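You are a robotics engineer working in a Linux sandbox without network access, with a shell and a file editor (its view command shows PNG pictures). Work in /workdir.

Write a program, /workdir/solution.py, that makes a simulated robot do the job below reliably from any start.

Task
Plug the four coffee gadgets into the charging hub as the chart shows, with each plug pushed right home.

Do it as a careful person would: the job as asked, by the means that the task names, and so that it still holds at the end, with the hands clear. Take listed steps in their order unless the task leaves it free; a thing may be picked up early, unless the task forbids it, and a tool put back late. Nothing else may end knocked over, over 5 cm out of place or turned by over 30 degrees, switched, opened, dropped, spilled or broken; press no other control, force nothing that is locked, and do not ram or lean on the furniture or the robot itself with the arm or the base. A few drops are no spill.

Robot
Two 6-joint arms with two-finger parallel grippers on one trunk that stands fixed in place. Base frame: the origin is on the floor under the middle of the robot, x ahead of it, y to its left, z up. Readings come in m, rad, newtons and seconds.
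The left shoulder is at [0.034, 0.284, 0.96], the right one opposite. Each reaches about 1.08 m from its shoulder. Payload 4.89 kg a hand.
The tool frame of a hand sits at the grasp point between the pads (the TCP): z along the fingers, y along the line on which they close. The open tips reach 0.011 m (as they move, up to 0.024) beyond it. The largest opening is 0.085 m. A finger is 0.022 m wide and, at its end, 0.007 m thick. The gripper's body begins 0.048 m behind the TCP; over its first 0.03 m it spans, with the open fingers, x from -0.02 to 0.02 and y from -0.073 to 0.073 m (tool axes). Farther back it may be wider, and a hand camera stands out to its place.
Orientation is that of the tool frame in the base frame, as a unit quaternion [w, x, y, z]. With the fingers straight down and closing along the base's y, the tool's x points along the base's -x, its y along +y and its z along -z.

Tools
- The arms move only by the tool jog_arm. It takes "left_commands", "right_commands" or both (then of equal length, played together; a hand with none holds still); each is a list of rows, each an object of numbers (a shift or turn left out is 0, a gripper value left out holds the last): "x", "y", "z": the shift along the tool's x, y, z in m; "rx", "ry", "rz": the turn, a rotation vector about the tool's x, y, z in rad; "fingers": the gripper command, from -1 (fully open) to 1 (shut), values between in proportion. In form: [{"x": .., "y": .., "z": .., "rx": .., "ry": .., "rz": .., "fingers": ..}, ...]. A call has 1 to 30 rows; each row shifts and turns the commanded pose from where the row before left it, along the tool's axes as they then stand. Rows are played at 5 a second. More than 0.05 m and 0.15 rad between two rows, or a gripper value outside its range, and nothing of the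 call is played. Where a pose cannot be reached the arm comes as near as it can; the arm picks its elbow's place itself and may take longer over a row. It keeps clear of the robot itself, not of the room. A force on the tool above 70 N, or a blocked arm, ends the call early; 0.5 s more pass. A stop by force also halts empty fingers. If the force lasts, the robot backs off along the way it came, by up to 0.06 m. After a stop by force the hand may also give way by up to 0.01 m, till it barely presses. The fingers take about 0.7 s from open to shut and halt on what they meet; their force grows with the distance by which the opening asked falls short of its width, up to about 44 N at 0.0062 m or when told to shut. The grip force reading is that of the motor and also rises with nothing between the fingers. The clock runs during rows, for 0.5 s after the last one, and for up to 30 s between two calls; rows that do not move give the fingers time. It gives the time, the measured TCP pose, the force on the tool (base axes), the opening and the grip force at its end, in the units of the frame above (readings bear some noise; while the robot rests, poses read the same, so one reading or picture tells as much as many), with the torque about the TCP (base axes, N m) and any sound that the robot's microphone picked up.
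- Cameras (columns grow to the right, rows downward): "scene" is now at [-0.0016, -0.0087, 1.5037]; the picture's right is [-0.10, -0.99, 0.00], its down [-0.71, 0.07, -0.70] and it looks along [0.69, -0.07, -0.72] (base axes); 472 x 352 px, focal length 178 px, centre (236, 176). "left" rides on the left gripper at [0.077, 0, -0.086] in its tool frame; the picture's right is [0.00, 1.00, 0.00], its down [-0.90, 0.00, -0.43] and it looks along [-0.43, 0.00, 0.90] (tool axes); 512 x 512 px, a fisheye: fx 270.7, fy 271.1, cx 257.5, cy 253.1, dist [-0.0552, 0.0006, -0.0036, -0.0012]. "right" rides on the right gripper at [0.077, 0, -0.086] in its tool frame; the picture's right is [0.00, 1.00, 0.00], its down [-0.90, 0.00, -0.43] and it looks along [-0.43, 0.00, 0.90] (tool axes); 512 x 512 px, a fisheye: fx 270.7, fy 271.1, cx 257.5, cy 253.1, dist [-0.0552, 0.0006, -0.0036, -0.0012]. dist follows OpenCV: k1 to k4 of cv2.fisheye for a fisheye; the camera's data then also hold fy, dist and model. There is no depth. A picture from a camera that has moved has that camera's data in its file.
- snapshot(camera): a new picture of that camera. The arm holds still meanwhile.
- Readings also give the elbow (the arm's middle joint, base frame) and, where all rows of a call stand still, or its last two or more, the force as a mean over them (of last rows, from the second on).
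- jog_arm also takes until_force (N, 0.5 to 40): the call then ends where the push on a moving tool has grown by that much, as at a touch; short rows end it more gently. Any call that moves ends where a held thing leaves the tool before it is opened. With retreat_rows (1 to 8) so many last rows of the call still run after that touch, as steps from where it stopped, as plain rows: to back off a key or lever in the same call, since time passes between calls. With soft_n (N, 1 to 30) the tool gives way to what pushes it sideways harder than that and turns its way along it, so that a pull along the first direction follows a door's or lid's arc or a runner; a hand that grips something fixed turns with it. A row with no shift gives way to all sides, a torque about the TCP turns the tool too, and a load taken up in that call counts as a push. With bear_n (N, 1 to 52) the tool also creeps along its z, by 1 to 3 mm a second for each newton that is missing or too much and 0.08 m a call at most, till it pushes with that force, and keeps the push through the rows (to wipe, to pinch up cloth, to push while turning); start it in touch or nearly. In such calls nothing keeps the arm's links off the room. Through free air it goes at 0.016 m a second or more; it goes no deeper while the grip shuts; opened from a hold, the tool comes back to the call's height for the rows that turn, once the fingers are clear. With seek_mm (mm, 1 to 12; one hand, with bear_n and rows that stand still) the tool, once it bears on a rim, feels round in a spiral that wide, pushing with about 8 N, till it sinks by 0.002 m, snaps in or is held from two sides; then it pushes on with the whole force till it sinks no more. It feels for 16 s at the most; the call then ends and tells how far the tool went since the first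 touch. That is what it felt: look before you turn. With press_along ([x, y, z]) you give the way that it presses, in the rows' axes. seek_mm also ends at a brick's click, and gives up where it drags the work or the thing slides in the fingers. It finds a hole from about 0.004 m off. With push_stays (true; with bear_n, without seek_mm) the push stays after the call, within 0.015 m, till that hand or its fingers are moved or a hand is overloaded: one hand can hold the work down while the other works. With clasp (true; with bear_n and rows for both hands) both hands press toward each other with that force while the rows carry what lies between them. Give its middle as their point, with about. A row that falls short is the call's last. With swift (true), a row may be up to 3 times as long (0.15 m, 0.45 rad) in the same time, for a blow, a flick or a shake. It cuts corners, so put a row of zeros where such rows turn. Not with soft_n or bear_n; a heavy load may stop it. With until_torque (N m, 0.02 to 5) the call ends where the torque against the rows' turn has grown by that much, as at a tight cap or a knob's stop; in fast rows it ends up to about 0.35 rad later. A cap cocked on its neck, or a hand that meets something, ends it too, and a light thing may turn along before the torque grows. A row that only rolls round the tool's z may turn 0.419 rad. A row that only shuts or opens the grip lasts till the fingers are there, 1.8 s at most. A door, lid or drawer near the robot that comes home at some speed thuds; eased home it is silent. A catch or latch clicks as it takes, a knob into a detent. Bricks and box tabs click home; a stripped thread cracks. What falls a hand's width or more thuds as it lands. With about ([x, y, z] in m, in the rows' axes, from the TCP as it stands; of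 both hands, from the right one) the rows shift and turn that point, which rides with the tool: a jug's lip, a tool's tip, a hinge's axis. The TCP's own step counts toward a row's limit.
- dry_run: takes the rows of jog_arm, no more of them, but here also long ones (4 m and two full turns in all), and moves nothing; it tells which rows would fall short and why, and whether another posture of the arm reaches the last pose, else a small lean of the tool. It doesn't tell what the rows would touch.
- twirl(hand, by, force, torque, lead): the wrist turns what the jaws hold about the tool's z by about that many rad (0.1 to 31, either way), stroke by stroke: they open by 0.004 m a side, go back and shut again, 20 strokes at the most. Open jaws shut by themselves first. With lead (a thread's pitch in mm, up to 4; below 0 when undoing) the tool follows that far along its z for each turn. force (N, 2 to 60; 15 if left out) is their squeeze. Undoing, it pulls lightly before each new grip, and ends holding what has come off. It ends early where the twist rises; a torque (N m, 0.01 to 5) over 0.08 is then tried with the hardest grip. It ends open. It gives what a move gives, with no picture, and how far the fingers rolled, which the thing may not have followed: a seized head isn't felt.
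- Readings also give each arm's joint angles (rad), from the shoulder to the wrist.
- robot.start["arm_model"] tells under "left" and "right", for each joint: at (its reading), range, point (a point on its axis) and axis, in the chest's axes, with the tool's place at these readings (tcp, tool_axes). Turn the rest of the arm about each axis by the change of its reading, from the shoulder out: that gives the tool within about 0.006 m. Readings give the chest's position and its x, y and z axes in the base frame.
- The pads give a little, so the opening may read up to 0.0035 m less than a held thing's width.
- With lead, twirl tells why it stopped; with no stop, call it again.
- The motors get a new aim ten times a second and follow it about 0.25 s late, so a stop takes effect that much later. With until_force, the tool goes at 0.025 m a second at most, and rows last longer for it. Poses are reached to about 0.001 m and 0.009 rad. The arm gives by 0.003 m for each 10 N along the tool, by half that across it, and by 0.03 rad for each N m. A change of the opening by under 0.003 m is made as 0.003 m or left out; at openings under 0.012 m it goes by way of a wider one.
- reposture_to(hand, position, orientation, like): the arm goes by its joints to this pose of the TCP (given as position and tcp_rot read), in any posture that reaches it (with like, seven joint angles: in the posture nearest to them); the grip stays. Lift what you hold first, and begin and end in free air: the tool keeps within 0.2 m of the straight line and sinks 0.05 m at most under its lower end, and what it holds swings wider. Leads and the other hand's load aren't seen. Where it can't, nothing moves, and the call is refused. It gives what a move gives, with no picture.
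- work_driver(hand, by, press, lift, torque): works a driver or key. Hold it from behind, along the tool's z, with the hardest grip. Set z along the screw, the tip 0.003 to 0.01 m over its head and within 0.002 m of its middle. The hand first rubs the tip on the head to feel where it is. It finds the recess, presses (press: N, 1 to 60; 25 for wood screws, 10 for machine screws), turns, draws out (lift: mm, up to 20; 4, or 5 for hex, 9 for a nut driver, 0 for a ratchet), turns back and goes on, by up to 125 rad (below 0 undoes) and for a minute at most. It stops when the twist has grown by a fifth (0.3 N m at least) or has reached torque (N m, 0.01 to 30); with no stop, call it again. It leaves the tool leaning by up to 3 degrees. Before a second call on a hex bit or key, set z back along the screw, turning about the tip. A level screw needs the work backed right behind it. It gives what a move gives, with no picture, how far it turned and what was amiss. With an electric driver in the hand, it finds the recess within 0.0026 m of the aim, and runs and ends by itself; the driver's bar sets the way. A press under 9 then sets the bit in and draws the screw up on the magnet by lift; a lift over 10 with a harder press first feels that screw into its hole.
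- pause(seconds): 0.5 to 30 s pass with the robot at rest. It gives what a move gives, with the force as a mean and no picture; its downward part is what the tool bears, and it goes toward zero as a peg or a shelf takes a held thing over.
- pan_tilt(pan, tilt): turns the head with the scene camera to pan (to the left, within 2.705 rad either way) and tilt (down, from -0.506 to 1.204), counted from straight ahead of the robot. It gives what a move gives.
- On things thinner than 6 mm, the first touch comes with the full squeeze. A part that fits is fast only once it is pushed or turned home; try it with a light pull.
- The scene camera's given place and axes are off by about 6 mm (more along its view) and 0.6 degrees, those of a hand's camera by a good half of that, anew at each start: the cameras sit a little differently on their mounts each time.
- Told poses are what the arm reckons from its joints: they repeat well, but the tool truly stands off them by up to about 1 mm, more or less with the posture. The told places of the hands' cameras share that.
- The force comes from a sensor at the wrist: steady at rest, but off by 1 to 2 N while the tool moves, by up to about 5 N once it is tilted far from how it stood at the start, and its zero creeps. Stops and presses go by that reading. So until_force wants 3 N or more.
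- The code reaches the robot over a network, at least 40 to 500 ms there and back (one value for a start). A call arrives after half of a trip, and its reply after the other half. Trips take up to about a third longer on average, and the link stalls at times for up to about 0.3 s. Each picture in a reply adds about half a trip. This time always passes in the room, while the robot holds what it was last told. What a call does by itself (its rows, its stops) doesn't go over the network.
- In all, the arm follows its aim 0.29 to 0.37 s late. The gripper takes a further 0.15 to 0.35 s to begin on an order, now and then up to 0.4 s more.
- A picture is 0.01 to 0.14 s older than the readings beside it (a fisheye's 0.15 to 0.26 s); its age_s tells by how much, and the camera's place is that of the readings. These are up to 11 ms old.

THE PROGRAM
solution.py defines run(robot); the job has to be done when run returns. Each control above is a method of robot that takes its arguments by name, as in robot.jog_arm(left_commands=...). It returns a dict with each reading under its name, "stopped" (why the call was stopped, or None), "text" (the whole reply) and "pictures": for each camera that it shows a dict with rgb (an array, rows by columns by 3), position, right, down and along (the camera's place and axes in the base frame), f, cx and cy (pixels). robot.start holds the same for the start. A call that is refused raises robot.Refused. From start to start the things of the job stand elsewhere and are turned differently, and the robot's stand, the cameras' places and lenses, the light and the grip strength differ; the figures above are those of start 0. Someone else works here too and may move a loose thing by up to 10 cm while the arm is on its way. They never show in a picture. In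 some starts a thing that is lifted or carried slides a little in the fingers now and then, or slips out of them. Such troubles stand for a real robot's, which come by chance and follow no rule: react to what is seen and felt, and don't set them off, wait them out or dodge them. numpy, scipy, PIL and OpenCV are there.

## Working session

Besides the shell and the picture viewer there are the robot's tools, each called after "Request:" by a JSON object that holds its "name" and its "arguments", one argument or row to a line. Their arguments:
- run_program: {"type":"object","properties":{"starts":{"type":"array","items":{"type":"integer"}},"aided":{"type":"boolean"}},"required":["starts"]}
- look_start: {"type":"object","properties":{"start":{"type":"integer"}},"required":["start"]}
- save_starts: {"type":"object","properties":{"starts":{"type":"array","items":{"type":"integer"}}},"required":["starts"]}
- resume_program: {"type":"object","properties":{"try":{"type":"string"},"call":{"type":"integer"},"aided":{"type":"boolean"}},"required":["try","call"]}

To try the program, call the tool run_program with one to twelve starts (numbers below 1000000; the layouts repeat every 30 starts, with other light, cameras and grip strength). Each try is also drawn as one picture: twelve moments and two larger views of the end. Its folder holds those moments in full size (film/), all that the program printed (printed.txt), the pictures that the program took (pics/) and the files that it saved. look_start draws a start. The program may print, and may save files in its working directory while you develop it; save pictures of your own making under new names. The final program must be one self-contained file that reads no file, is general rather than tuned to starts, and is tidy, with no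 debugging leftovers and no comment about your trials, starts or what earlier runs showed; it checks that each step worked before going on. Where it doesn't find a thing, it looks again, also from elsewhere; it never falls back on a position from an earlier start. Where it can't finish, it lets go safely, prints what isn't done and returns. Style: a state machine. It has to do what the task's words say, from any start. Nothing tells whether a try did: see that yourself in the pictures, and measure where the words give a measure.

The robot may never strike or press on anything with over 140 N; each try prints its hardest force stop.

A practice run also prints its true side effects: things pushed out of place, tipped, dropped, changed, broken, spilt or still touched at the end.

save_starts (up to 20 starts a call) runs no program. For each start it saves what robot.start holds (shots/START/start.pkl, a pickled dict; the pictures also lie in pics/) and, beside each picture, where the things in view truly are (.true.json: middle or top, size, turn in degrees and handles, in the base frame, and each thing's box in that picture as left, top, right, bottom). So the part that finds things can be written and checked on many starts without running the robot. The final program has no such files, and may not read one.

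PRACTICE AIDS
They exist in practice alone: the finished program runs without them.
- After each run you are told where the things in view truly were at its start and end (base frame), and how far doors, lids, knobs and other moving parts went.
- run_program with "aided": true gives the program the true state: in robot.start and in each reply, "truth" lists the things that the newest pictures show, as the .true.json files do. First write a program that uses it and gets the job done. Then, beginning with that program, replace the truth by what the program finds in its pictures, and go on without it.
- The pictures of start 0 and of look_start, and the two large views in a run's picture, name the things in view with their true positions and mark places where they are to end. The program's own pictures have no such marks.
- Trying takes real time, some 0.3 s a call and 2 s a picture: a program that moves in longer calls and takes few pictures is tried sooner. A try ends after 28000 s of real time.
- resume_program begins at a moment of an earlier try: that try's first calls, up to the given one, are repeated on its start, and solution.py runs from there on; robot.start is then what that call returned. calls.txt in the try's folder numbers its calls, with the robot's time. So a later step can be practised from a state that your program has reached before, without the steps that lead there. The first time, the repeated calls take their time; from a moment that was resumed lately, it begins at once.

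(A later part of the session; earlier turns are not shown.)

View /workdir/tmp/m.png

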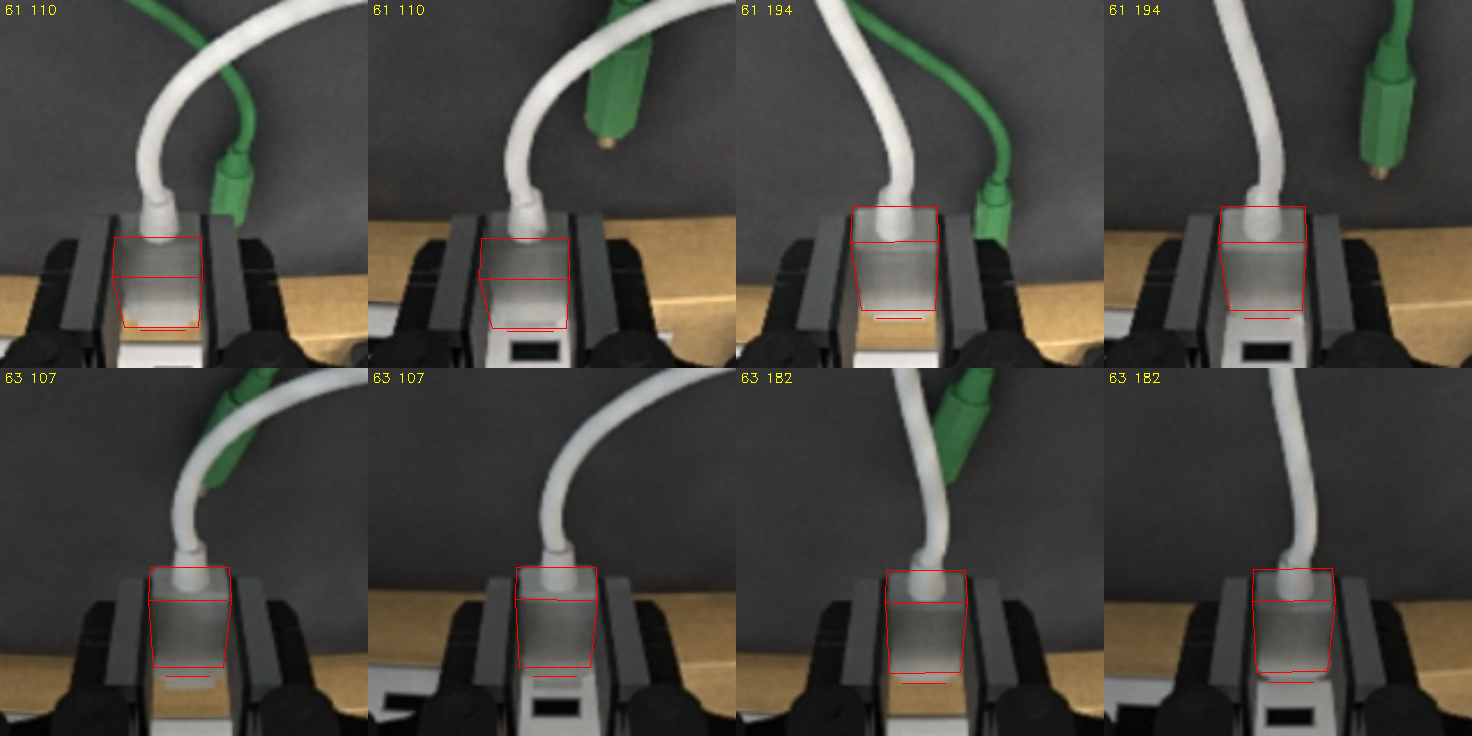

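```bash
cd /workdir && wc -l src/*.py && cat src/a_geometry.py src/b_arm.py
```

```text
  176 src/a_geometry.py
   97 src/b_arm.py
  101 src/c_view.py
   64 src/d_hub.py
   69 src/e_gadgets.py
   53 src/f_chart.py
  168 src/g_plugs.py
   64 src/h_grasp.py
  613 src/x_job.py
   13 src/y_run.py
 1418 total
"""Plug the four coffee gadgets into the charging hub as the chart shows.

The hands find the hub and calibrate their cameras on it, read the chart, and
slide each gadget against the tray's back rail. Then they take one plug after
another from the table and push it home. See Job for the state machine.
"""
import itertools
import math
from dataclasses import dataclass, field

import cv2
import numpy as np
from scipy.optimize import least_squares, linear_sum_assignment
from scipy.spatial.transform import Rotation

HANDS = ("left", "right")
SIDE = {"left": 1.0, "right": -1.0}
COLOUR_WEIGHTS = {"white": (0.0, 0.0, 1.0), "red": (0.75, -1.3, 0.55),
                  "green": (-0.58, 1.0, -0.42), "blue": (-0.2, -0.8, 1.0)}
HUES = ("red", "green", "blue")
UP = np.array([0.0, 0.0, 1.0])

# The robot (m, rad).
ARM_BASE = np.array([0.06, 0.42, 0.96])     # of the left arm; the right one is opposite
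ARM_OFFSET = 0.134                          # of the wrist, sideways from the arm's plane
ARM_LENGTH = 0.817                          # upper arm and forearm
WRIST_LINK = 0.1
WRIST_TO_TCP = 0.242
ROLL_LIMIT = 2.95
FULL_OPENING = 0.085
FINGER_REACH = 0.024                        # of nearly shut tips beyond the TCP
FINGER_HALF_WIDTH = 0.011
FINGER_THICKNESS = 0.007
FINGER_GAP = 0.005                          # on each side of a thing before it is gripped
CAMERA_MOUNT = np.array([0.077, 0.0, -0.086])
FINGERS_DOWN = np.diag([-1.0, 1.0, -1.0])
LEAN = 0.35                                 # of the fingers from upright while they hold a plug

# The things (m).
PORT_PITCH = 0.044
PORT_HEIGHT = 0.045                         # over the table
SOCKET_HEIGHT = 0.043
TRAY_HEIGHT = 0.03
TRAY_LIP = 0.015                            # how far the tray stands out before the hub
HUB_HALF_WIDTH = 0.095
TABLE_DEPTH = 0.28                          # before the hub
TABLE_HALF_WIDTH = 0.64
CHART_PLACE = np.array([0.285, 0.0, 0.085])  # roughly, from the hub's ports
CHART_LEAN = 0.5
BODY_HALF = 0.014                           # half the length of a plug's body
NOSE = 0.009                                # the metal part that goes into a socket
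BOOT = 0.009
PLUG_LENGTH = NOSE + 2 * BODY_HALF + BOOT
CABLE_LENGTH = 0.47
CABLE_WIDTH = 0.0045
CABLE_BEND = 0.025                          # the radius with which it droops
HANGING_LENGTH = CABLE_LENGTH + PLUG_LENGTH
TOUCHDOWN = 0.1                             # how far before a socket its cable comes down on the table
LAID_LENGTH = HANGING_LENGTH - 0.075        # from there to the tip of the other plug
TRACE_STEP = 0.004
AXIS_HEIGHT = 0.0057                        # of a plug that lies on the table
PLUG_WIDTH = {"flat": 0.017, "round": 0.0113}
PLUG_HEIGHT = {"flat": 0.0087, "round": 0.0113}

# Where the hub is to be in the tool's frame, and the tool's yaw, lean and roll.
CALIBRATION_VIEWS = (((0.0, 0.0, 0.14), -0.5, 0.3, 0.0), ((0.0, 0.0, 0.13), 0.0, 0.5, 0.4),
                     ((0.0, 0.0, 0.14), 0.5, 0.4, 0.0), ((0.0, 0.0, 0.13), 0.0, 0.5, -0.4),
                     ((0.03, 0.0, 0.13), 0.0, 0.9, 0.0), ((0.01, 0.0, 0.065), 0.0, 0.8, 0.0),
                     ((-0.015, 0.0, 0.11), 0.0, 0.2, 0.0))
# How far a plug may be off its first guess, along and about its own axes.
ON_TABLE_SPREAD = np.array([0.002, 0.002, 0.0015, 0.08, 0.05, 0.08])
IN_HAND_SPREAD = np.array([0.0006, 0.0007, 0.0015, 0.02, 0.04, 0.01])
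# Where to try for a socket, to the left of and above the place at which it is seen.
SEARCH_STEPS = 0.0013 * np.array([(0, 0), (0, 1), (0, -1), (1, 0), (-1, 0), (0, 2), (0, -2),
                                  (1, 1), (-1, -1), (-1, 1), (1, -1)])
MAP_SPACING = 0.27                          # between the three views of the table
CARRY_HEIGHT = 0.07
LIFT_HEIGHT = HANGING_LENGTH + 0.055
MOST_TRIES = 7                              # of handling one plug
MOST_TROUBLES = 25


# ---------------------------------------------------------------- geometry

def unit(vector):
    return vector / np.linalg.norm(vector)


def wrap(angle):
    return (angle + math.pi) % (2 * math.pi) - math.pi


def ahead(yaw):
    return np.array([math.cos(yaw), math.sin(yaw), 0.0])


def leftward(yaw):
    return ahead(yaw + math.pi / 2)


def gaps(points, start, end):
    """How far each point is from a stretch, seen from above."""
    points, along = points[:, :2] - start[:2], (end - start)[:2]
    part = np.clip(points @ along / (along @ along + 1e-12), 0, 1)
    return np.linalg.norm(points - part[:, None] * along, axis=1)


def attitude(yaw=0.0, pitch=0.0, roll=0.0):
    """Axes turned left by yaw, nose up by pitch and then about the nose by roll."""
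    return Rotation.from_euler("ZYX", [yaw, -pitch, roll]).as_matrix()


def angles_of(axes):
    yaw, dip, roll = Rotation.from_matrix(axes).as_euler("ZYX")
    return np.array([yaw, -dip, roll])


@dataclass
class Pose:
    """A place and three axes (the columns)."""
    place: np.ndarray
    axes: np.ndarray

    def __matmul__(self, other):
        return Pose(self.apply(other.place), self.axes @ other.axes)

    def apply(self, points):
        return np.asarray(points) @ self.axes.T + self.place

    def inverse(self):
        return Pose(-self.axes.T @ self.place, self.axes.T)

    def shifted(self, shift):
        return Pose(self.place + shift, self.axes)

    def distance(self, other):
        """How far apart two poses are, with a turn counted at a hand's breadth from its axis."""
        change = self.inverse() @ other
        return np.linalg.norm(np.r_[change.place, 0.1 * change.turn])

    @property
    def heading(self):
        return math.atan2(self.axes[1, 0], self.axes[0, 0])

    @property
    def turn(self):
        return Rotation.from_matrix(self.axes).as_rotvec()


def tool_pose(place, yaw=0.0, lean=0.0, roll=0.0):
    """The tool with its camera behind the fingers, which point down and lean ahead."""
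    return Pose(np.array(place, float), attitude(yaw, lean, roll) @ FINGERS_DOWN)


def aimed_at(target, spot, yaw=0.0, lean=0.0, roll=0.0):
    """The tool pose that has the target at the given spot of the tool's frame."""
    pose = tool_pose(target, yaw, lean, roll)
    return pose.shifted(-pose.axes @ np.array(spot, float))


def arm_azimuth(hand, pose):
    """The direction of the arm's plane, and the wrist's place from the arm's base."""
    wrist = pose.place - WRIST_TO_TCP * pose.axes[:, 2] - ARM_BASE * [1, SIDE[hand], 1]
    aside = math.asin(min(1.0, ARM_OFFSET / math.hypot(wrist[0], wrist[1])))
    return math.atan2(wrist[1], wrist[0]) + SIDE[hand] * aside, wrist


def spare_reach(hand, pose):
    """How much farther the arm could stretch at this pose; below zero it is out of reach."""
    azimuth, wrist = arm_azimuth(hand, pose)
    link = unit(np.cross(pose.axes[:, 2], leftward(azimuth)))
    if math.acos(np.clip(-pose.axes[:, 0] @ link, -1, 1)) > ROLL_LIMIT:
        return -1.0
    joint = wrist - WRIST_LINK * link
    return ARM_LENGTH - math.hypot(joint @ ahead(azimuth), joint[2])


# ---------------------------------------------------------------- the arms

class Trouble(Exception):
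    """A step did not work out; the state machine decides how to go on."""


class Arms:
    """Moves the hands by poses in the base frame and keeps the newest readings."""

    def __init__(self, robot):
        self.robot = robot
        self.reading = robot.start
        self.aim = {hand: self.pose(hand) for hand in HANDS}
        self.correction = {hand: np.zeros(6) for hand in HANDS}
        self.heard = ""

    def pose(self, hand):
        w, x, y, z = self.reading[hand + "_tcp_rot"]
        return Pose(np.array(self.reading[hand + "_position"], float),
                    Rotation.from_quat([x, y, z, w]).as_matrix())

    def opening(self, hand):
        return self.reading[hand + "_width"]

    def look(self, hand):
        return View(self.robot.snapshot(camera=hand)["pictures"][hand], self.correction[hand])

    def jog(self, hand, rows, **options):
        """Plays the rows; tells why the call was stopped, or None."""
        self.reading = self.robot.jog_arm(**{hand + "_commands": rows}, **options)
        self.heard += str(self.reading.get("heard") or "")
        return self.reading["stopped"]

    def rest(self, seconds):
        self.reading = self.robot.pause(seconds=seconds)

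    def grip(self, hand, opening):
        self.jog(hand, [{"fingers": self.finger_command(opening)}])

    @staticmethod
    def finger_command(opening):
        return float(np.clip(1 - 2 * opening / FULL_OPENING, -1, 1))

    def path_to(self, hand, goals, step, turn):
        """Poses through the goals, turning the way that the wrist's last joint allows."""
        def coordinates(pose):
            angles = angles_of(pose.axes @ FINGERS_DOWN)
            azimuth = arm_azimuth(hand, pose)[0]
            angles[0] = azimuth + wrap(angles[0] - azimuth)
            return np.r_[pose.place, angles]

        path = []
        corners = [coordinates(pose) for pose in (self.aim[hand], *goals)]
        for start, end in zip(corners, corners[1:]):
            count = math.ceil(max(np.linalg.norm(end[:3] - start[:3]) / step,
                                  np.linalg.norm(end[3:] - start[3:]) / turn, 1))
            path += [tool_pose(between[:3], *between[3:]) for between in np.linspace(start, end, count + 1)[1:]]
        return path

    def rows_along(self, hand, path):
        changes = [last.inverse() @ pose for last, pose in zip([self.aim[hand]] + path, path)]
        return [dict(zip(("x", "y", "z", "rx", "ry", "rz"), np.r_[change.place, change.turn].tolist()))
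                for change in changes]

    def move(self, hand, *goals, step=0.04, turn=0.11, opening=None, **limits):
        """A move that ends at rest. Raises Trouble if the hand does not get there."""
        goal = goals[-1]
        path = self.path_to(hand, goals, step, turn) + [goal] * 2
        while path:
            part, path = path[:30], path[30:]
            rows = self.rows_along(hand, part)
            if opening is not None:
                rows[0]["fingers"], opening = self.finger_command(opening), None
            stopped = self.jog(hand, rows, **limits)
            self.aim[hand] = self.pose(hand) if stopped else part[-1]
            if stopped and ("left the tool" not in stopped or self.opening(hand) < 0.001):
                raise Trouble(f"the {hand} hand's move was {stopped}")
            if stopped:
                reached = int(np.argmin([self.aim[hand].distance(pose) for pose in part]))
                path = self.path_to(hand, part[reached:reached + 1], step, turn) + part[reached:] + path
        error = goal.inverse() @ self.pose(hand)
        if np.linalg.norm(error.place) > 0.008 or np.linalg.norm(error.turn) > 0.06:
            self.aim[hand] = self.pose(hand)
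            raise Trouble(f"the {hand} hand fell short of its goal")
        self.aim[hand] = goal @ Pose(error.place / 2, Rotation.from_rotvec(error.turn / 2).as_matrix())

    def feel(self, hand, shift, force, step=0.001):
        """Shifts the hand slowly till the push has grown by force; tells whether it did."""
        start = self.aim[hand]
        length = np.linalg.norm(shift)
        path = self.path_to(hand, [start.shifted(shift)], max(step, length / 29.5), 0.1)
        stopped = self.jog(hand, self.rows_along(hand, path), until_force=force)
        if stopped:
            length = (self.pose(hand).place - start.place) @ unit(shift)
        self.aim[hand] = start.shifted(length * unit(shift))
        return bool(stopped)
```

```bash
cd /workdir && sed -n 1,420p src/x_job.py
```

```text
# ---------------------------------------------------------------- what is known

@dataclass
class Gadget:
    hand: str                   # the one on its side of the hub
    socket: Pose
    label: np.ndarray


@dataclass(eq=False)
class Plug:
    colour: str
    kind: str
    port: int
    gadget: Gadget
    home: bool = False
    tries: int = 0
    lies: Pose = None                               # on the table, as last seen
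    cable: list = field(default_factory=list)       # as far as it can be followed from here
    under: dict = field(default_factory=dict)       # see TableMap.crossings
    bad_grasps: list = field(default_factory=list)  # the places at which it could not be taken

    def __str__(self):
        return f"the {self.kind} {self.colour} plug"


@dataclass
class Shift:
    """How a plug is to be moved on the table."""
    hand: str
    hold: Pose                  # on its body or cable
    width: float
    lean: float
    held: Pose                  # the plug in the tool's frame
    spot: Pose


class Scene:
    """The hub, the gadgets and the leads as they were last seen, and what can be done with them."""

    def __init__(self):
        self.hubs = {}          # as each arm reckons it
        self.gadgets = []
        self.plugs = []
        self.litter = {}        # by colour, the places on the table that show it

    @property
    def hub(self):
        return next(iter(self.hubs.values()))

    def table(self, hand):
        return self.hubs[hand].place[2] - PORT_HEIGHT

    def socket_of(self, plug, hand=None):
        if plug.kind == "round":
            return plug.gadget.socket
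        return port_pose(self.hubs[hand] if hand else self.hub, plug.port)

    def lead(self, colour):
        return [plug for plug in self.plugs if plug.colour == colour]

    def other_end(self, plug):
        return next(end for end in self.lead(plug.colour) if end is not plug)

    def lying_on(self, colour):
        """The colours of the leads that pass over this one and still have a loose end."""
        return {other for plug in self.lead(colour) for other in plug.under
                if any(end.lies is not None for end in self.lead(other))}

    def update(self, maps):
        """Takes each part of the table from the map that saw it most nearly from above."""
        def nearest(y):
            return np.argmin([np.abs(y - each.view.pose.place[1]) for each in maps], axis=0)

        def is_near(table_map, place):
            return any(maps[nearest(place[1] + margin)] is table_map for margin in (-0.01, 0.01))

        for colour in COLOUR_WEIGHTS:
            points = [table_map.points(colour) for table_map in maps]
            self.litter[colour] = np.vstack([each[nearest(each[:, 1]) == k] for k, each in enumerate(points)])
            found = [(table_map, kinds) for table_map in maps for kinds in table_map.find_plugs(colour)
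                     if is_near(table_map, kinds["round"][1].place)]
            options = []
            for plug in self.lead(colour):
                socket = self.socket_of(plug)
                sure, doubt = (0.82, 0.8) if plug.home else (0.68, 0.4)
                stays = plug.home and shows_plug(maps[nearest(socket.place[1])].view, colour, socket)
                options.append([(0.0, None, None)] + [
                    (kinds[plug.kind][0] - doubt, kinds[plug.kind][1], table_map) for table_map, kinds in found
                    if likeness(kinds) > sure and not stays and self.is_loose(colour, kinds[plug.kind][1])])
            pairs = [(a, b) for a, b in itertools.product(*options)
                     if a[1] is None or b[1] is None or np.linalg.norm(a[1].place - b[1].place) > 0.012]
            for plug, (_, pose, table_map) in zip(self.lead(colour), max(pairs, key=lambda p: p[0][0] + p[1][0])):
                plug.lies, plug.home = pose, plug.home and pose is None
                plug.cable = [] if pose is None else table_map.trace(colour, pose)
                plug.under = {} if pose is None else table_map.crossings(colour, plug.cable)

    def is_loose(self, colour, pose):
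        """Whether a thing that looks like a plug is away from the plugs of that colour that are home."""
        return all(np.linalg.norm((pose.place - self.socket_of(plug).place)[:2]) > 0.035
                   for plug in self.lead(colour) if plug.home)

    def litter_for(self, plug, steps):
        """The places that show any lead, but for this plug and so many steps of its cable."""
        own = self.litter[plug.colour]
        own = own[gaps(own, *plug.lies.apply([[-BODY_HALF, 0, 0], [BODY_HALF, 0, 0]])) > PLUG_WIDTH[plug.kind] / 2 + 0.004]
        for pose in plug.cable[:steps]:
            own = own[gaps(own, pose.place, pose.place) > CABLE_WIDTH + 0.002]
        others = np.vstack([points for colour, points in self.litter.items() if colour != plug.colour])
        nose = plug.lies.apply([[BODY_HALF, 0, 0], [BODY_HALF + NOSE, 0, 0]])
        return np.vstack([own, others[gaps(others, *nose) > 0.007]])

    def is_open(self, hand, pose):
        """Whether the tool can stand at a pose by the table, and above it."""
        forward, aside, _ = self.hub.inverse().apply(pose.place)
        return (forward > 0.01 - TABLE_DEPTH and abs(aside) < TABLE_HALF_WIDTH
                and min(spare_reach(hand, pose), spare_reach(hand, pose.shifted(0.1 * UP))) > 0.01
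                and room_before_tray(pose, self.hub, [gadget.socket for gadget in self.gadgets]) > 0.003)

    def hand_for(self, plug, lies, margin=0.0):
        """The hand that can best take a plug from this pose to its socket, or None."""
        def spare(hand):
            socket = self.socket_of(plug, hand)
            at_socket = tool_pose(socket.apply([-0.025, 0.0, 0.02]), socket.heading, LEAN)
            return min(spare_reach(hand, at_socket), spare_reach(hand, grasp_pose(lies, self.table(hand))) - margin)

        hands = [hand for hand in (HANDS if plug.kind == "flat" else [plug.gadget.hand])
                 if spare(hand) > 0.01 and self.is_open(hand, grasp_pose(lies, self.table(hand)))]
        return max(hands, key=lambda hand: min(spare(hand), 0.03) + 0.001 * (hand == plug.gadget.hand), default=None)

    def hindrance(self, plug, steps, hold, width):
        """What speaks against taking a plug, or its cable so many steps behind it."""
        failures = sum(np.linalg.norm(place - hold.place) < 0.012 for place in plug.bad_grasps)
        return crowding(self.litter_for(plug, steps + 7), hold, width) + 200 * failures

    def free_spots(self, plug, wish):
        """Poses near a wished place from which the plug could be put in, with their costs, the cheapest first."""
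        litter, other_end = self.litter_for(plug, 25), self.other_end(plug)
        spots = []
        for forward, aside in itertools.product(np.arange(0.06 - TABLE_DEPTH, -0.07, 0.015),
                                                np.arange(0.04 - TABLE_HALF_WIDTH, TABLE_HALF_WIDTH - 0.04, 0.015)):
            place = np.r_[self.hub.apply([forward, aside, 0.0])[:2], plug.lies.place[2]]
            if other_end.home and np.linalg.norm(place - self.socket_of(other_end).place) > CABLE_LENGTH - 0.08:
                continue
            for yaw in (0.0, 0.5, -0.5, 1.0, -1.0, 1.5, -1.5):
                clearance = gaps(litter, place - 0.03 * ahead(yaw), place + 0.015 * ahead(yaw)).min(initial=1.0)
                closeness = np.interp(clearance, (0.0, 0.03, 0.045), (0.3, 0.025, 0.0))
                cost = np.linalg.norm((place - wish)[:2]) + closeness + 0.03 * yaw ** 2
                spots.append((cost, Pose(place, attitude(yaw))))
        spots.sort(key=lambda pair: pair[0])
        return list(itertools.islice((pair for pair in spots if self.hand_for(plug, pair[1], 0.025)), 300))

    def plan_shift(self, plug):
        """The easiest way to bring a plug to a free spot, or None."""
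        holds = [(0, plug.lies, PLUG_WIDTH[plug.kind], 0.0)]
        holds += [(steps, pose, CABLE_WIDTH, BODY_HALF + BOOT + TRACE_STEP * steps)
                  for steps, pose in enumerate(plug.cable[:30]) if steps >= 3]
        holds = [(0.002 * self.hindrance(plug, *hold[:3]) + 1.5 * hold[3], *hold[1:]) for hold in holds]
        spots = self.free_spots(plug, plug.lies.apply([-0.04, 0.0, 0.0]))
        best = (math.inf, None)
        for hold_cost, pose, width, behind in sorted(holds, key=lambda hold: hold[0]):
            for hand, lean in itertools.product(HANDS, (0.0, LEAN, -LEAN)):
                for flip in (0.0, math.pi):
                    hold = Pose(pose.place, attitude(pose.heading + flip))
                    grasp = grasp_pose(hold, self.table(hand), lean)
                    grasp_cost = hold_cost + 0.1 * abs(lean) + 0.02 * abs(hold.heading) - 0.02 * spare_reach(hand, grasp)
                    if not spots or grasp_cost + spots[0][0] > best[0] or not self.is_open(hand, grasp):
                        continue
                    held = grasp.inverse() @ pose.shifted(behind * pose.axes[:, 0])
                    cost, spot = next((pair for pair in spots if self.is_open(hand, pair[1] @ held.inverse())),
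                                      (math.inf, None))
                    if grasp_cost + cost < best[0]:
                        best = (grasp_cost + cost, Shift(hand, hold, width, lean, held, spot))
        return best[1]

    def plan_laying(self, plug, hand, held):
        """Tool poses that lay a hanging lead down, from a free spot for its loose end to before the plug's socket."""
        socket, loose = self.socket_of(plug, hand), self.other_end(plug)
        litter = np.vstack([points for colour, points in self.litter.items() if colour != plug.colour])
        waiting = np.array([other.lies.place for other in self.plugs
                            if other.lies is not None and other.colour != plug.colour]).reshape(-1, 3)
        side = np.sign(self.socket_of(loose).place[1] - socket.place[1])
        options = []
        for places in arcs(socket.apply([-TOUCHDOWN, 0.0, self.table(hand) - socket.place[2]])):
            forward, aside, _ = self.hub.inverse().apply(places).T
            if forward.min() < 0.04 - TABLE_DEPTH or forward.max() > -0.07 or abs(aside).max() > TABLE_HALF_WIDTH - 0.05:
                continue
            end = landing(places)
            clearance = gaps(litter, end.apply([-0.035, 0.0, 0.0]), end.apply([0.025, 0.0, 0.0])).min(initial=1.0)
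            nearest = np.linalg.norm(waiting[:, None] - places, axis=2).min(axis=1)
            from_edge = TABLE_DEPTH + self.hub.inverse().apply(end.place)[0]
            cost = (np.interp(clearance, (0.0, 0.03, 0.06), (10.0, 2.5, 0.0))
                    + np.interp(nearest, (0.015, 0.045), (1.5, 0.0)).sum()
                    + np.interp(from_edge, (0.04, 0.07, 0.11), (8.0, 2.0, 0.0))
                    + 0.4 * end.heading ** 2 + 5.0 * (side * (end.place[1] - socket.place[1]) < 0))
            options.append((cost, places, end))
        for _, places, end in sorted(options, key=lambda option: option[0]):
            heights = HANGING_LENGTH + 0.015 - np.linspace(0.0, LAID_LENGTH, len(places))
            way = [(places[0], LIFT_HEIGHT), *zip(places, heights)]
            poses = [hanging_pose(hand, *pair) @ held.inverse() for pair in way]
            if min(spare_reach(hand, pose) for pose in poses) > 0.015 and self.hand_for(loose, end, 0.03):
                return poses
        raise Trouble(f"there is no room for the {plug.colour} lead")

    def is_blocked(self, plug):
        return (self.hand_for(plug, plug.lies) is None
                or self.hindrance(plug, 0, plug.lies, PLUG_WIDTH[plug.kind]) > 30)

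    def bight(self, colour):
        """Roughly, the places along a lead once both its plugs are home."""
        first, second = (self.socket_of(end).place for end in self.lead(colour))
        sag = BODY_HALF + 0.4 * math.sqrt(max(CABLE_LENGTH ** 2 - np.sum((first - second) ** 2), 0.0))
        turns = np.linspace(0.0, math.pi, 60)[:, None]
        return (first + second) / 2 + np.cos(turns) * (first - second) / 2 - np.sin(turns) * sag * self.hub.axes[:, 0]

    def harm(self, first, later):
        """What speaks against one lead before another: it would drag that one, or hang over its flat plug."""
        distances = [gaps(self.bight(first), *plug.lies.apply([[-BODY_HALF, 0, 0], [BODY_HALF, 0, 0]])).min()
                     for plug in self.lead(later) if plug.kind == "flat" and plug.lies is not None]
        return 0.7 * (later in self.lying_on(first)) + np.interp(distances, (0.02, 0.05), (1.0, 0.0)).sum()

    def next_of(self, plugs):
        """The plug to go on with. A lead is begun at its flat plug, before dragging can roll that over."""
        begun = [plug for plug in plugs if self.other_end(plug).home]
        if begun:
            return begun[0]
        effort = {plug: 3.0 * self.is_blocked(plug) + 1.0 * (plug.kind == "round") for plug in plugs}
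        ends = {plug.colour: plug for plug in sorted(plugs, key=effort.get, reverse=True)}
        harms = {pair: self.harm(*pair) for pair in itertools.permutations(ends, 2)}
        best = min(itertools.permutations(ends),
                   key=lambda order: effort[ends[order[0]]] / 2 + sum(map(harms.get, itertools.combinations(order, 2))))
        return ends[best[0]]


# ---------------------------------------------------------------- the job

class Job:
    """The state machine: each state is a method that returns the next one."""

    def __init__(self, robot):
        self.arms = Arms(robot)
        self.scene = Scene()
        self.hand = "right"         # the one at work; the other is parked
        self.parked = set()
        self.unsure = set(HANDS)    # the sides on which the gadgets have to be looked for
        self.troubles = 0
        self.plug = None            # the one being handled
        self.held = None            # its pose in the tool's frame
        self.shift = None           # how it is being moved on the table, if it is
        self.socket = None          # the one that it is lined up with

    # ---- helpers

    @property
    def hub(self):
        return self.scene.hubs[self.hand]

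    @property
    def table(self):
        return self.scene.table(self.hand)

    @property
    def aim(self):
        return self.arms.aim[self.hand]

    def move(self, *goals, **options):
        self.parked.discard(self.hand)
        self.arms.move(self.hand, *goals, **options)

    def look(self):
        return self.arms.look(self.hand)

    def park(self, hand):
        if hand not in self.parked:
            self.arms.move(hand, tool_pose([0.55, 0.42 * SIDE[hand], 1.02], 0.0, 0.3))
            self.parked.add(hand)

    def use(self, hand):
        self.park(HANDS[1 - HANDS.index(hand)])
        self.hand = hand

    def shuffle(self):
        """A small change of viewpoint, which is another after each trouble."""
        return (0.0, 0.03, -0.03, 0.015, -0.015)[self.troubles % 5]

    def sweep(self):
        """The gadgets on the working hand's side."""
        side, views = SIDE[self.hand], []
        for distance in (0.13, 0.22, 0.31, 0.40):
            target = self.hub.apply([0.0, side * distance + self.shuffle(), 0.0])
            self.move(aimed_at(target, (0.02, 0.0, 0.11), self.hub.heading, 0.8), opening=0.05)
            views.append(self.look())
        return [Gadget(self.hand, socket, label_of(views, socket))
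                for socket in find_sockets(views, self.hub, (0.12 * side, 0.47 * side))]

    def push_to_rail(self, socket):
        """Slides a gadget back with two finger tips, lifting its front feet over the tray's edge."""
        forward = self.hub.axes[:, 0]
        tips = np.array([-FINGER_HALF_WIDTH, 0.0, 0.021])

        def short_of_rail():
            return (self.hub.place - self.arms.pose(self.hand).apply(tips)) @ forward

        def is_caught(force):
            self.arms.feel(self.hand, forward * (short_of_rail() + 0.012), force, 0.002)
            return short_of_rail() > 0.006

        place = np.r_[socket.place[:2], self.hub.place[2] + 0.002] - 0.015 * forward
        start = aimed_at(place, tips, self.hub.heading, 0.5)
        over = start.shifted(0.05 * UP - 0.02 * forward)
        self.move(over, start)
        if is_caught(20) and is_caught(40):
            self.arms.feel(self.hand, 0.005 * forward + 0.016 * UP, 25)
            self.move(self.aim.shifted(-0.02 * forward), start)
            is_caught(20)
        self.move(self.aim.shifted(-0.02 * forward), over)

    def view_of_table(self, aside):
        pose = tool_pose(self.hub.apply([-0.09, aside, 0.225 - PORT_HEIGHT]))
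        while spare_reach(self.hand, pose) < 0.02:
            pose = pose.shifted([-0.01, 0.005 * SIDE[self.hand], 0.0])
        self.move(pose)
        return self.look()

    def view_of_plug(self):
        """A view from as nearly above the plug as is safe and in reach."""
        lies, sockets = self.plug.lies, [gadget.socket for gadget in self.scene.gadgets]
        for part in np.linspace(0.0, 1.0, 8):
            place = lies.place + (0.077 - 0.089 * part) * ahead(lies.heading) + (0.155 - 0.035 * part) * UP
            pose = tool_pose(place, lies.heading, part * LEAN)
            if spare_reach(self.hand, pose) > 0.02 and room_before_tray(pose, self.hub, sockets) > 0.04:
                break
        self.move(pose)
        return self.look()

    def sight(self, view, within):
        """Finds the plug anew in a view, near where it was seen last."""
        plug, last = self.plug, self.plug.lies
        table_map = TableMap(view, self.hub, last.place, (within + 0.045, within + 0.045))
        found = [kinds[plug.kind] for kinds in table_map.find_plugs(plug.colour)
                 if likeness(kinds) > 0.65 and last.distance(kinds[plug.kind][1]) < within]
        if not found:
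            raise Trouble(f"{plug} is not where it was")
        plug.lies = max(found, key=lambda pair: pair[0] - 3 * last.distance(pair[1]))[1]

    def hover(self, grasp, width):
        """Opens the fingers for this width over a grasp, and looks."""
        self.move(grasp.shifted(0.105 * UP), grasp.shifted(0.065 * UP), opening=width + 2 * FINGER_GAP)
        return self.look()

    def take(self, grasp):
        """Lowers the fingers till they are just clear of the table, and shuts them."""
        self.move(grasp.shifted(0.016 * UP), step=0.02)
        if self.arms.feel(self.hand, -0.0185 * UP, 4):
            if self.arms.pose(self.hand).place[2] > grasp.place[2] + 0.006:
                raise Trouble("something is under the fingers")
            self.move(self.aim.shifted(0.0012 * UP))
        self.arms.grip(self.hand, 0.0)
        self.check_hold()
        self.plug.bad_grasps.clear()

    def check_hold(self):
        if not 0.001 < self.arms.opening(self.hand) < 0.022:
            raise Trouble(f"the fingers do not hold {self.plug}")

    def holds_squarely(self):
        return abs(self.arms.opening(self.hand) - PLUG_WIDTH[self.plug.kind]) < 0.0018

    def tool_before(self, socket, gap, lift=0.0):
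        """The tool pose that has the held plug's tip this far before a socket."""
        plug = socket.shifted(-(BODY_HALF + NOSE + gap) * socket.axes[:, 0] + lift * UP)
        return plug @ self.held.inverse()

    def depth_in(self, socket):
        tip = (self.arms.pose(self.hand) @ self.held).apply([BODY_HALF + NOSE, 0.0, 0.0])
        return (tip - socket.place) @ socket.axes[:, 0]

    def tow(self, *goals):
        """Carries the plug; a lead whose other end is home must not be pulled taut."""
        limits = {"until_force": 8} if self.scene.other_end(self.plug).home else {}
        self.move(*goals, step=0.02, turn=0.08, **limits)

    # ---- states

    def orient(self):
        """Goes on with the first thing that is not known yet."""
        if self.troubles >= MOST_TROUBLES:
            return None
        for hand in HANDS:
            if hand not in self.scene.hubs or hand in self.unsure:
                self.use(hand)
                return self.find_gadgets if hand in self.scene.hubs else self.find_hub
        return self.survey if self.scene.plugs else self.read_chart

    def find_hub(self):
        self.move(tool_pose([0.62, 0.04 * SIDE[self.hand] + 4 * self.shuffle(), 0.98], 0.0, 0.5))
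        hub, sightings = find_hub(self.look()), []
        if hub is None:
            raise Trouble("the hub is not to be seen")
        for spot, yaw, lean, roll in CALIBRATION_VIEWS:
            while spare_reach(self.hand, aimed_at(hub.place, spot, yaw, lean, roll)) < 0.015 and abs(yaw) < 1.0:
                yaw -= 0.05 * SIDE[self.hand]
            self.move(aimed_at(hub.place, spot, yaw, lean, roll))
            view = self.look()
            sightings.append((view, find_ports(view, hub)))
        if sum(len(pixels) for _, pixels in sightings) < 14:
            raise Trouble("too few of the hub's ports are to be seen")
        correction, hub, error = calibrate(sightings, hub)
        if error > 0.5:
            raise Trouble("the pictures of the hub do not agree")
        self.arms.correction[self.hand], self.scene.hubs[self.hand] = correction, hub
        return self.orient

    def find_gadgets(self):
        """Sets the gadgets on one side against the rail, which holds them when a plug is pushed in."""
        for gadget in sorted(self.sweep(), key=lambda gadget: -abs(gadget.socket.place[1] - self.hub.place[1])):
            self.push_to_rail(gadget.socket)
        found, known = self.sweep(), self.scene.gadgets
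```

```bash
cd /workdir && sed -n 421,900p src/x_job.py
```

```text
        if self.scene.plugs:
            for gadget in found:
                same = max(known, key=lambda other: correlation(other.label, gadget.label))
                same.hand, same.socket = gadget.hand, gadget.socket
        else:
            self.scene.gadgets = [gadget for gadget in known if gadget.hand != self.hand] + found
        self.unsure.discard(self.hand)
        return self.orient

    def read_chart(self):
        gadgets = self.scene.gadgets
        if len(gadgets) != 4:
            self.unsure.update(HANDS)
            raise Trouble(f"{len(gadgets)} gadgets were found instead of four")
        approach = tool_pose(self.hub.apply([-0.115, self.shuffle(), 0.25]), self.hub.heading, 0.9)
        self.move(approach, tool_pose(self.hub.apply([0.015, self.shuffle(), 0.25]), self.hub.heading, 1.25))
        rows = read_chart(self.look(), self.hub, [gadget.label for gadget in gadgets])
        self.move(approach)
        if rows is None:
            raise Trouble("the chart cannot be read")
        self.scene.plugs = [Plug(colour, kind, port, gadgets[index])
                            for port, (colour, index) in enumerate(rows) for kind in PLUG_WIDTH]
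        return self.orient

    def survey(self):
        first, maps = SIDE[self.hand], []
        for aside in (first, 0.0, -first):
            if aside == -first:
                self.use(HANDS[1 - HANDS.index(self.hand)])
            view = self.view_of_table(MAP_SPACING * aside + self.shuffle())
            maps.append(TableMap(view, self.hub, view.pose.place, (0.18, 0.4)))
        self.scene.update(maps)
        return self.choose

    def choose(self):
        scene = self.scene
        loose = [plug for plug in scene.plugs if not plug.home and plug.tries < MOST_TRIES]
        if not loose:
            return None
        seen = [plug for plug in loose if plug.lies is not None]
        if not seen:
            loose[0].tries += 1
            raise Trouble(f"{loose[0]} is not to be seen")
        plug = self.plug = scene.next_of(seen)
        plug.tries += 1
        hand = scene.hand_for(plug, plug.lies)
        self.shift = scene.plan_shift(plug) if scene.is_blocked(plug) else None
        if self.shift is None and hand is None:
            raise Trouble(f"{plug} is out of reach")
        self.use(self.shift.hand if self.shift else hand)
        return self.catch if self.shift else self.pick

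    def catch(self):
        """Takes a plug, or its cable, so as to move it on the table."""
        shift = self.shift
        self.plug.bad_grasps.append(shift.hold.place)
        view = self.hover(grasp_pose(shift.hold, self.table, shift.lean), shift.width)
        hold = TableMap(view, self.hub, shift.hold.place, (0.06, 0.06)).centred(self.plug.colour, shift.hold)
        if hold is None:
            raise Trouble(f"{self.plug} is not where it was")
        self.take(grasp_pose(hold, self.table, shift.lean))
        self.held = shift.held
        return self.lay_down

    def put_back(self):
        """Finds a free spot for the plug in hand. A flat one that stands on edge is tipped over there."""
        if self.plug.kind == "flat" and self.arms.opening(self.hand) < 0.014:
            self.held = self.held @ Pose(-0.008 * UP, attitude(0.0, 0.0, 0.7 * (-1) ** self.plug.tries))
        for _, spot in self.scene.free_spots(self.plug, self.aim.place):
            if self.scene.is_open(self.hand, spot @ self.held.inverse()):
                self.shift = Shift(self.hand, None, PLUG_WIDTH[self.plug.kind], LEAN, self.held, spot)
                return self.lay_down
        raise Trouble(f"there is no free spot for {self.plug}")

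    def lay_down(self):
        """A plug that hangs by its cable is drawn backward onto the spot, so that it lies straight."""
        spot = self.shift.spot
        goal = spot @ self.held.inverse()
        run_up = (0.045 if self.shift.width == CABLE_WIDTH else -0.02) * spot.axes[:, 0]
        lifted = Pose(np.r_[self.aim.place[:2], goal.place[2] + CARRY_HEIGHT], self.aim.axes)
        self.tow(lifted, goal.shifted(run_up + CARRY_HEIGHT * UP), goal.shifted(0.014 * UP))
        self.arms.feel(self.hand, -0.013 * UP, 4)
        return self.let_go

    def pick(self):
        """Takes a plug by its body, so as to put it in."""
        plug = self.plug
        plug.bad_grasps.append(plug.lies.place)
        above = self.view_of_plug()
        self.sight(above, 0.06)
        near = self.hover(grasp_pose(plug.lies, self.table), PLUG_WIDTH[plug.kind])
        self.sight(near, 0.025)
        plug.lies, _ = fit_plug([above, near], plug.kind, plug.colour, plug.lies, ON_TABLE_SPREAD)
        self.take(grasp_pose(plug.lies, self.table))
        tool = self.arms.pose(self.hand)
        axes = attitude(angles_of(tool.axes @ FINGERS_DOWN)[0], angles_of(plug.lies.axes)[1])
        self.held = Pose(tool.inverse().apply(plug.lies.place) * [1, 0, 1], tool.axes.T @ axes)
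        if not self.holds_squarely():
            return self.put_back
        return self.carry if self.scene.other_end(plug).home else self.lift_clear

    def lift_clear(self):
        """Draws the whole lead up off the table, which rids it of the other leads and of its twist."""
        place = self.plug.lies.apply([-0.045, 0.0, 0.0])
        place = np.array([min(place[0], self.hub.place[0] - 0.11), place[1], self.table])
        top = hanging_pose(self.hand, place, LIFT_HEIGHT) @ self.held.inverse()
        self.move(self.aim.shifted(0.05 * UP), top, step=0.02)
        self.check_hold()
        return self.lay_out

    def lay_out(self):
        top, *way = self.scene.plan_laying(self.plug, self.hand, self.held)
        self.move(top, step=0.012)
        self.arms.rest(2.0)
        self.socket = self.scene.socket_of(self.plug, self.hand)
        self.move(*way, self.tool_before(self.socket, 0.09, 0.015), step=0.02)
        return self.line_up

    def carry(self):
        self.socket = self.scene.socket_of(self.plug, self.hand)
        lifted = self.aim.shifted(CARRY_HEIGHT * UP)
        before = self.tool_before(self.socket, 0.07, 0.035)
        clear = lifted.shifted([min(before.place[0] - lifted.place[0], 0.0), 0.0, 0.0])
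        self.tow(lifted, clear, before, self.tool_before(self.socket, 0.09, 0.015))
        return self.line_up

    def line_up(self):
        """Sees how the plug sits in the fingers and, from close by, where the socket is."""
        plug = self.plug
        if not self.holds_squarely():
            raise Trouble(f"{plug} has slipped in the fingers")
        view, tool = self.look(), self.arms.pose(self.hand)
        self.held = tool.inverse() @ fit_plug([view], plug.kind, plug.colour, tool @ self.held, IN_HAND_SPREAD)[0]
        self.move(self.tool_before(self.socket, 0.022), step=0.02)
        place = (find_port if plug.kind == "flat" else find_socket)(self.look(), self.socket, 0.006)
        if place is None:
            self.unsure.update([self.hand] if plug.kind == "round" else [])
            raise Trouble(f"the socket for {plug} is not where it was")
        self.socket = Pose(place, self.socket.axes)
        return self.push_home

    def push_home(self):
        """Tries the socket's mouth with light pushes; where the nose enters, pushes till it snaps."""
        socket, forward = self.socket, self.socket.axes[:, 0]
        self.arms.heard = ""
        for left, up in SEARCH_STEPS:
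            if left or up:
                self.move(self.aim.shifted(-(self.depth_in(socket) + 0.004) * forward))
            self.move(self.tool_before(socket.shifted(socket.axes @ [0.0, left, up]), 0.004), step=0.01)
            self.check_hold()
            self.arms.feel(self.hand, 0.013 * forward, 10)
            for force, stroke in ((22, 0.009), (32, 0.025)):
                if "snap" not in self.arms.heard and self.depth_in(socket) > 0.0012:
                    self.arms.feel(self.hand, stroke * forward, force)
            if "snap" in self.arms.heard:
                self.plug.home = True
                return self.let_go
            if self.depth_in(socket) > 0.02:
                break
        self.unsure.update([self.hand] if self.plug.kind == "round" else [])
        raise Trouble(f"{self.plug} does not snap into its socket")

    def let_go(self):
        self.held = self.socket = self.shift = None
        self.arms.grip(self.hand, min(self.arms.opening(self.hand), 0.03) + 0.012)
        away = self.aim.shifted(0.03 * UP - 0.03 * self.aim.axes[:, 2])
        self.move(away, away.shifted([-0.05, 0.0, 0.05]), step=0.02)
        return self.orient

    def recover(self):
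        """After a trouble: lays down what is still held, and takes the hand out of the way."""
        if self.held is None or self.arms.opening(self.hand) < 0.001:
            return self.let_go
        if self.socket is not None:
            socket, self.socket = self.socket, None
            self.move(self.aim.shifted(-0.04 * socket.axes[:, 0]), step=0.01)
            return self.put_back
        self.held = None
        upright = tool_pose(self.aim.place, self.hub.heading, LEAN)
        self.move(upright, upright.shifted(min(self.table + 0.1 - upright.place[2], 0.0) * UP), step=0.02)
        self.arms.feel(self.hand, (self.table + 0.03 - self.aim.place[2]) * UP, 4, 0.004)
        return self.let_go

    def finish(self):
        """Takes the hands clear and tells what is not done."""
        for hand in (self.hand, *HANDS):
            try:
                self.arms.grip(hand, 0.03)
                self.park(hand)
            except Trouble as trouble:
                print(f"Trouble: {trouble}.")
        undone = [str(plug) for plug in self.scene.plugs if not plug.home] if self.scene.plugs else ["any plug"]
        print("Not plugged in: " + ", ".join(undone) + "." if undone else "All eight plugs are home.")
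```

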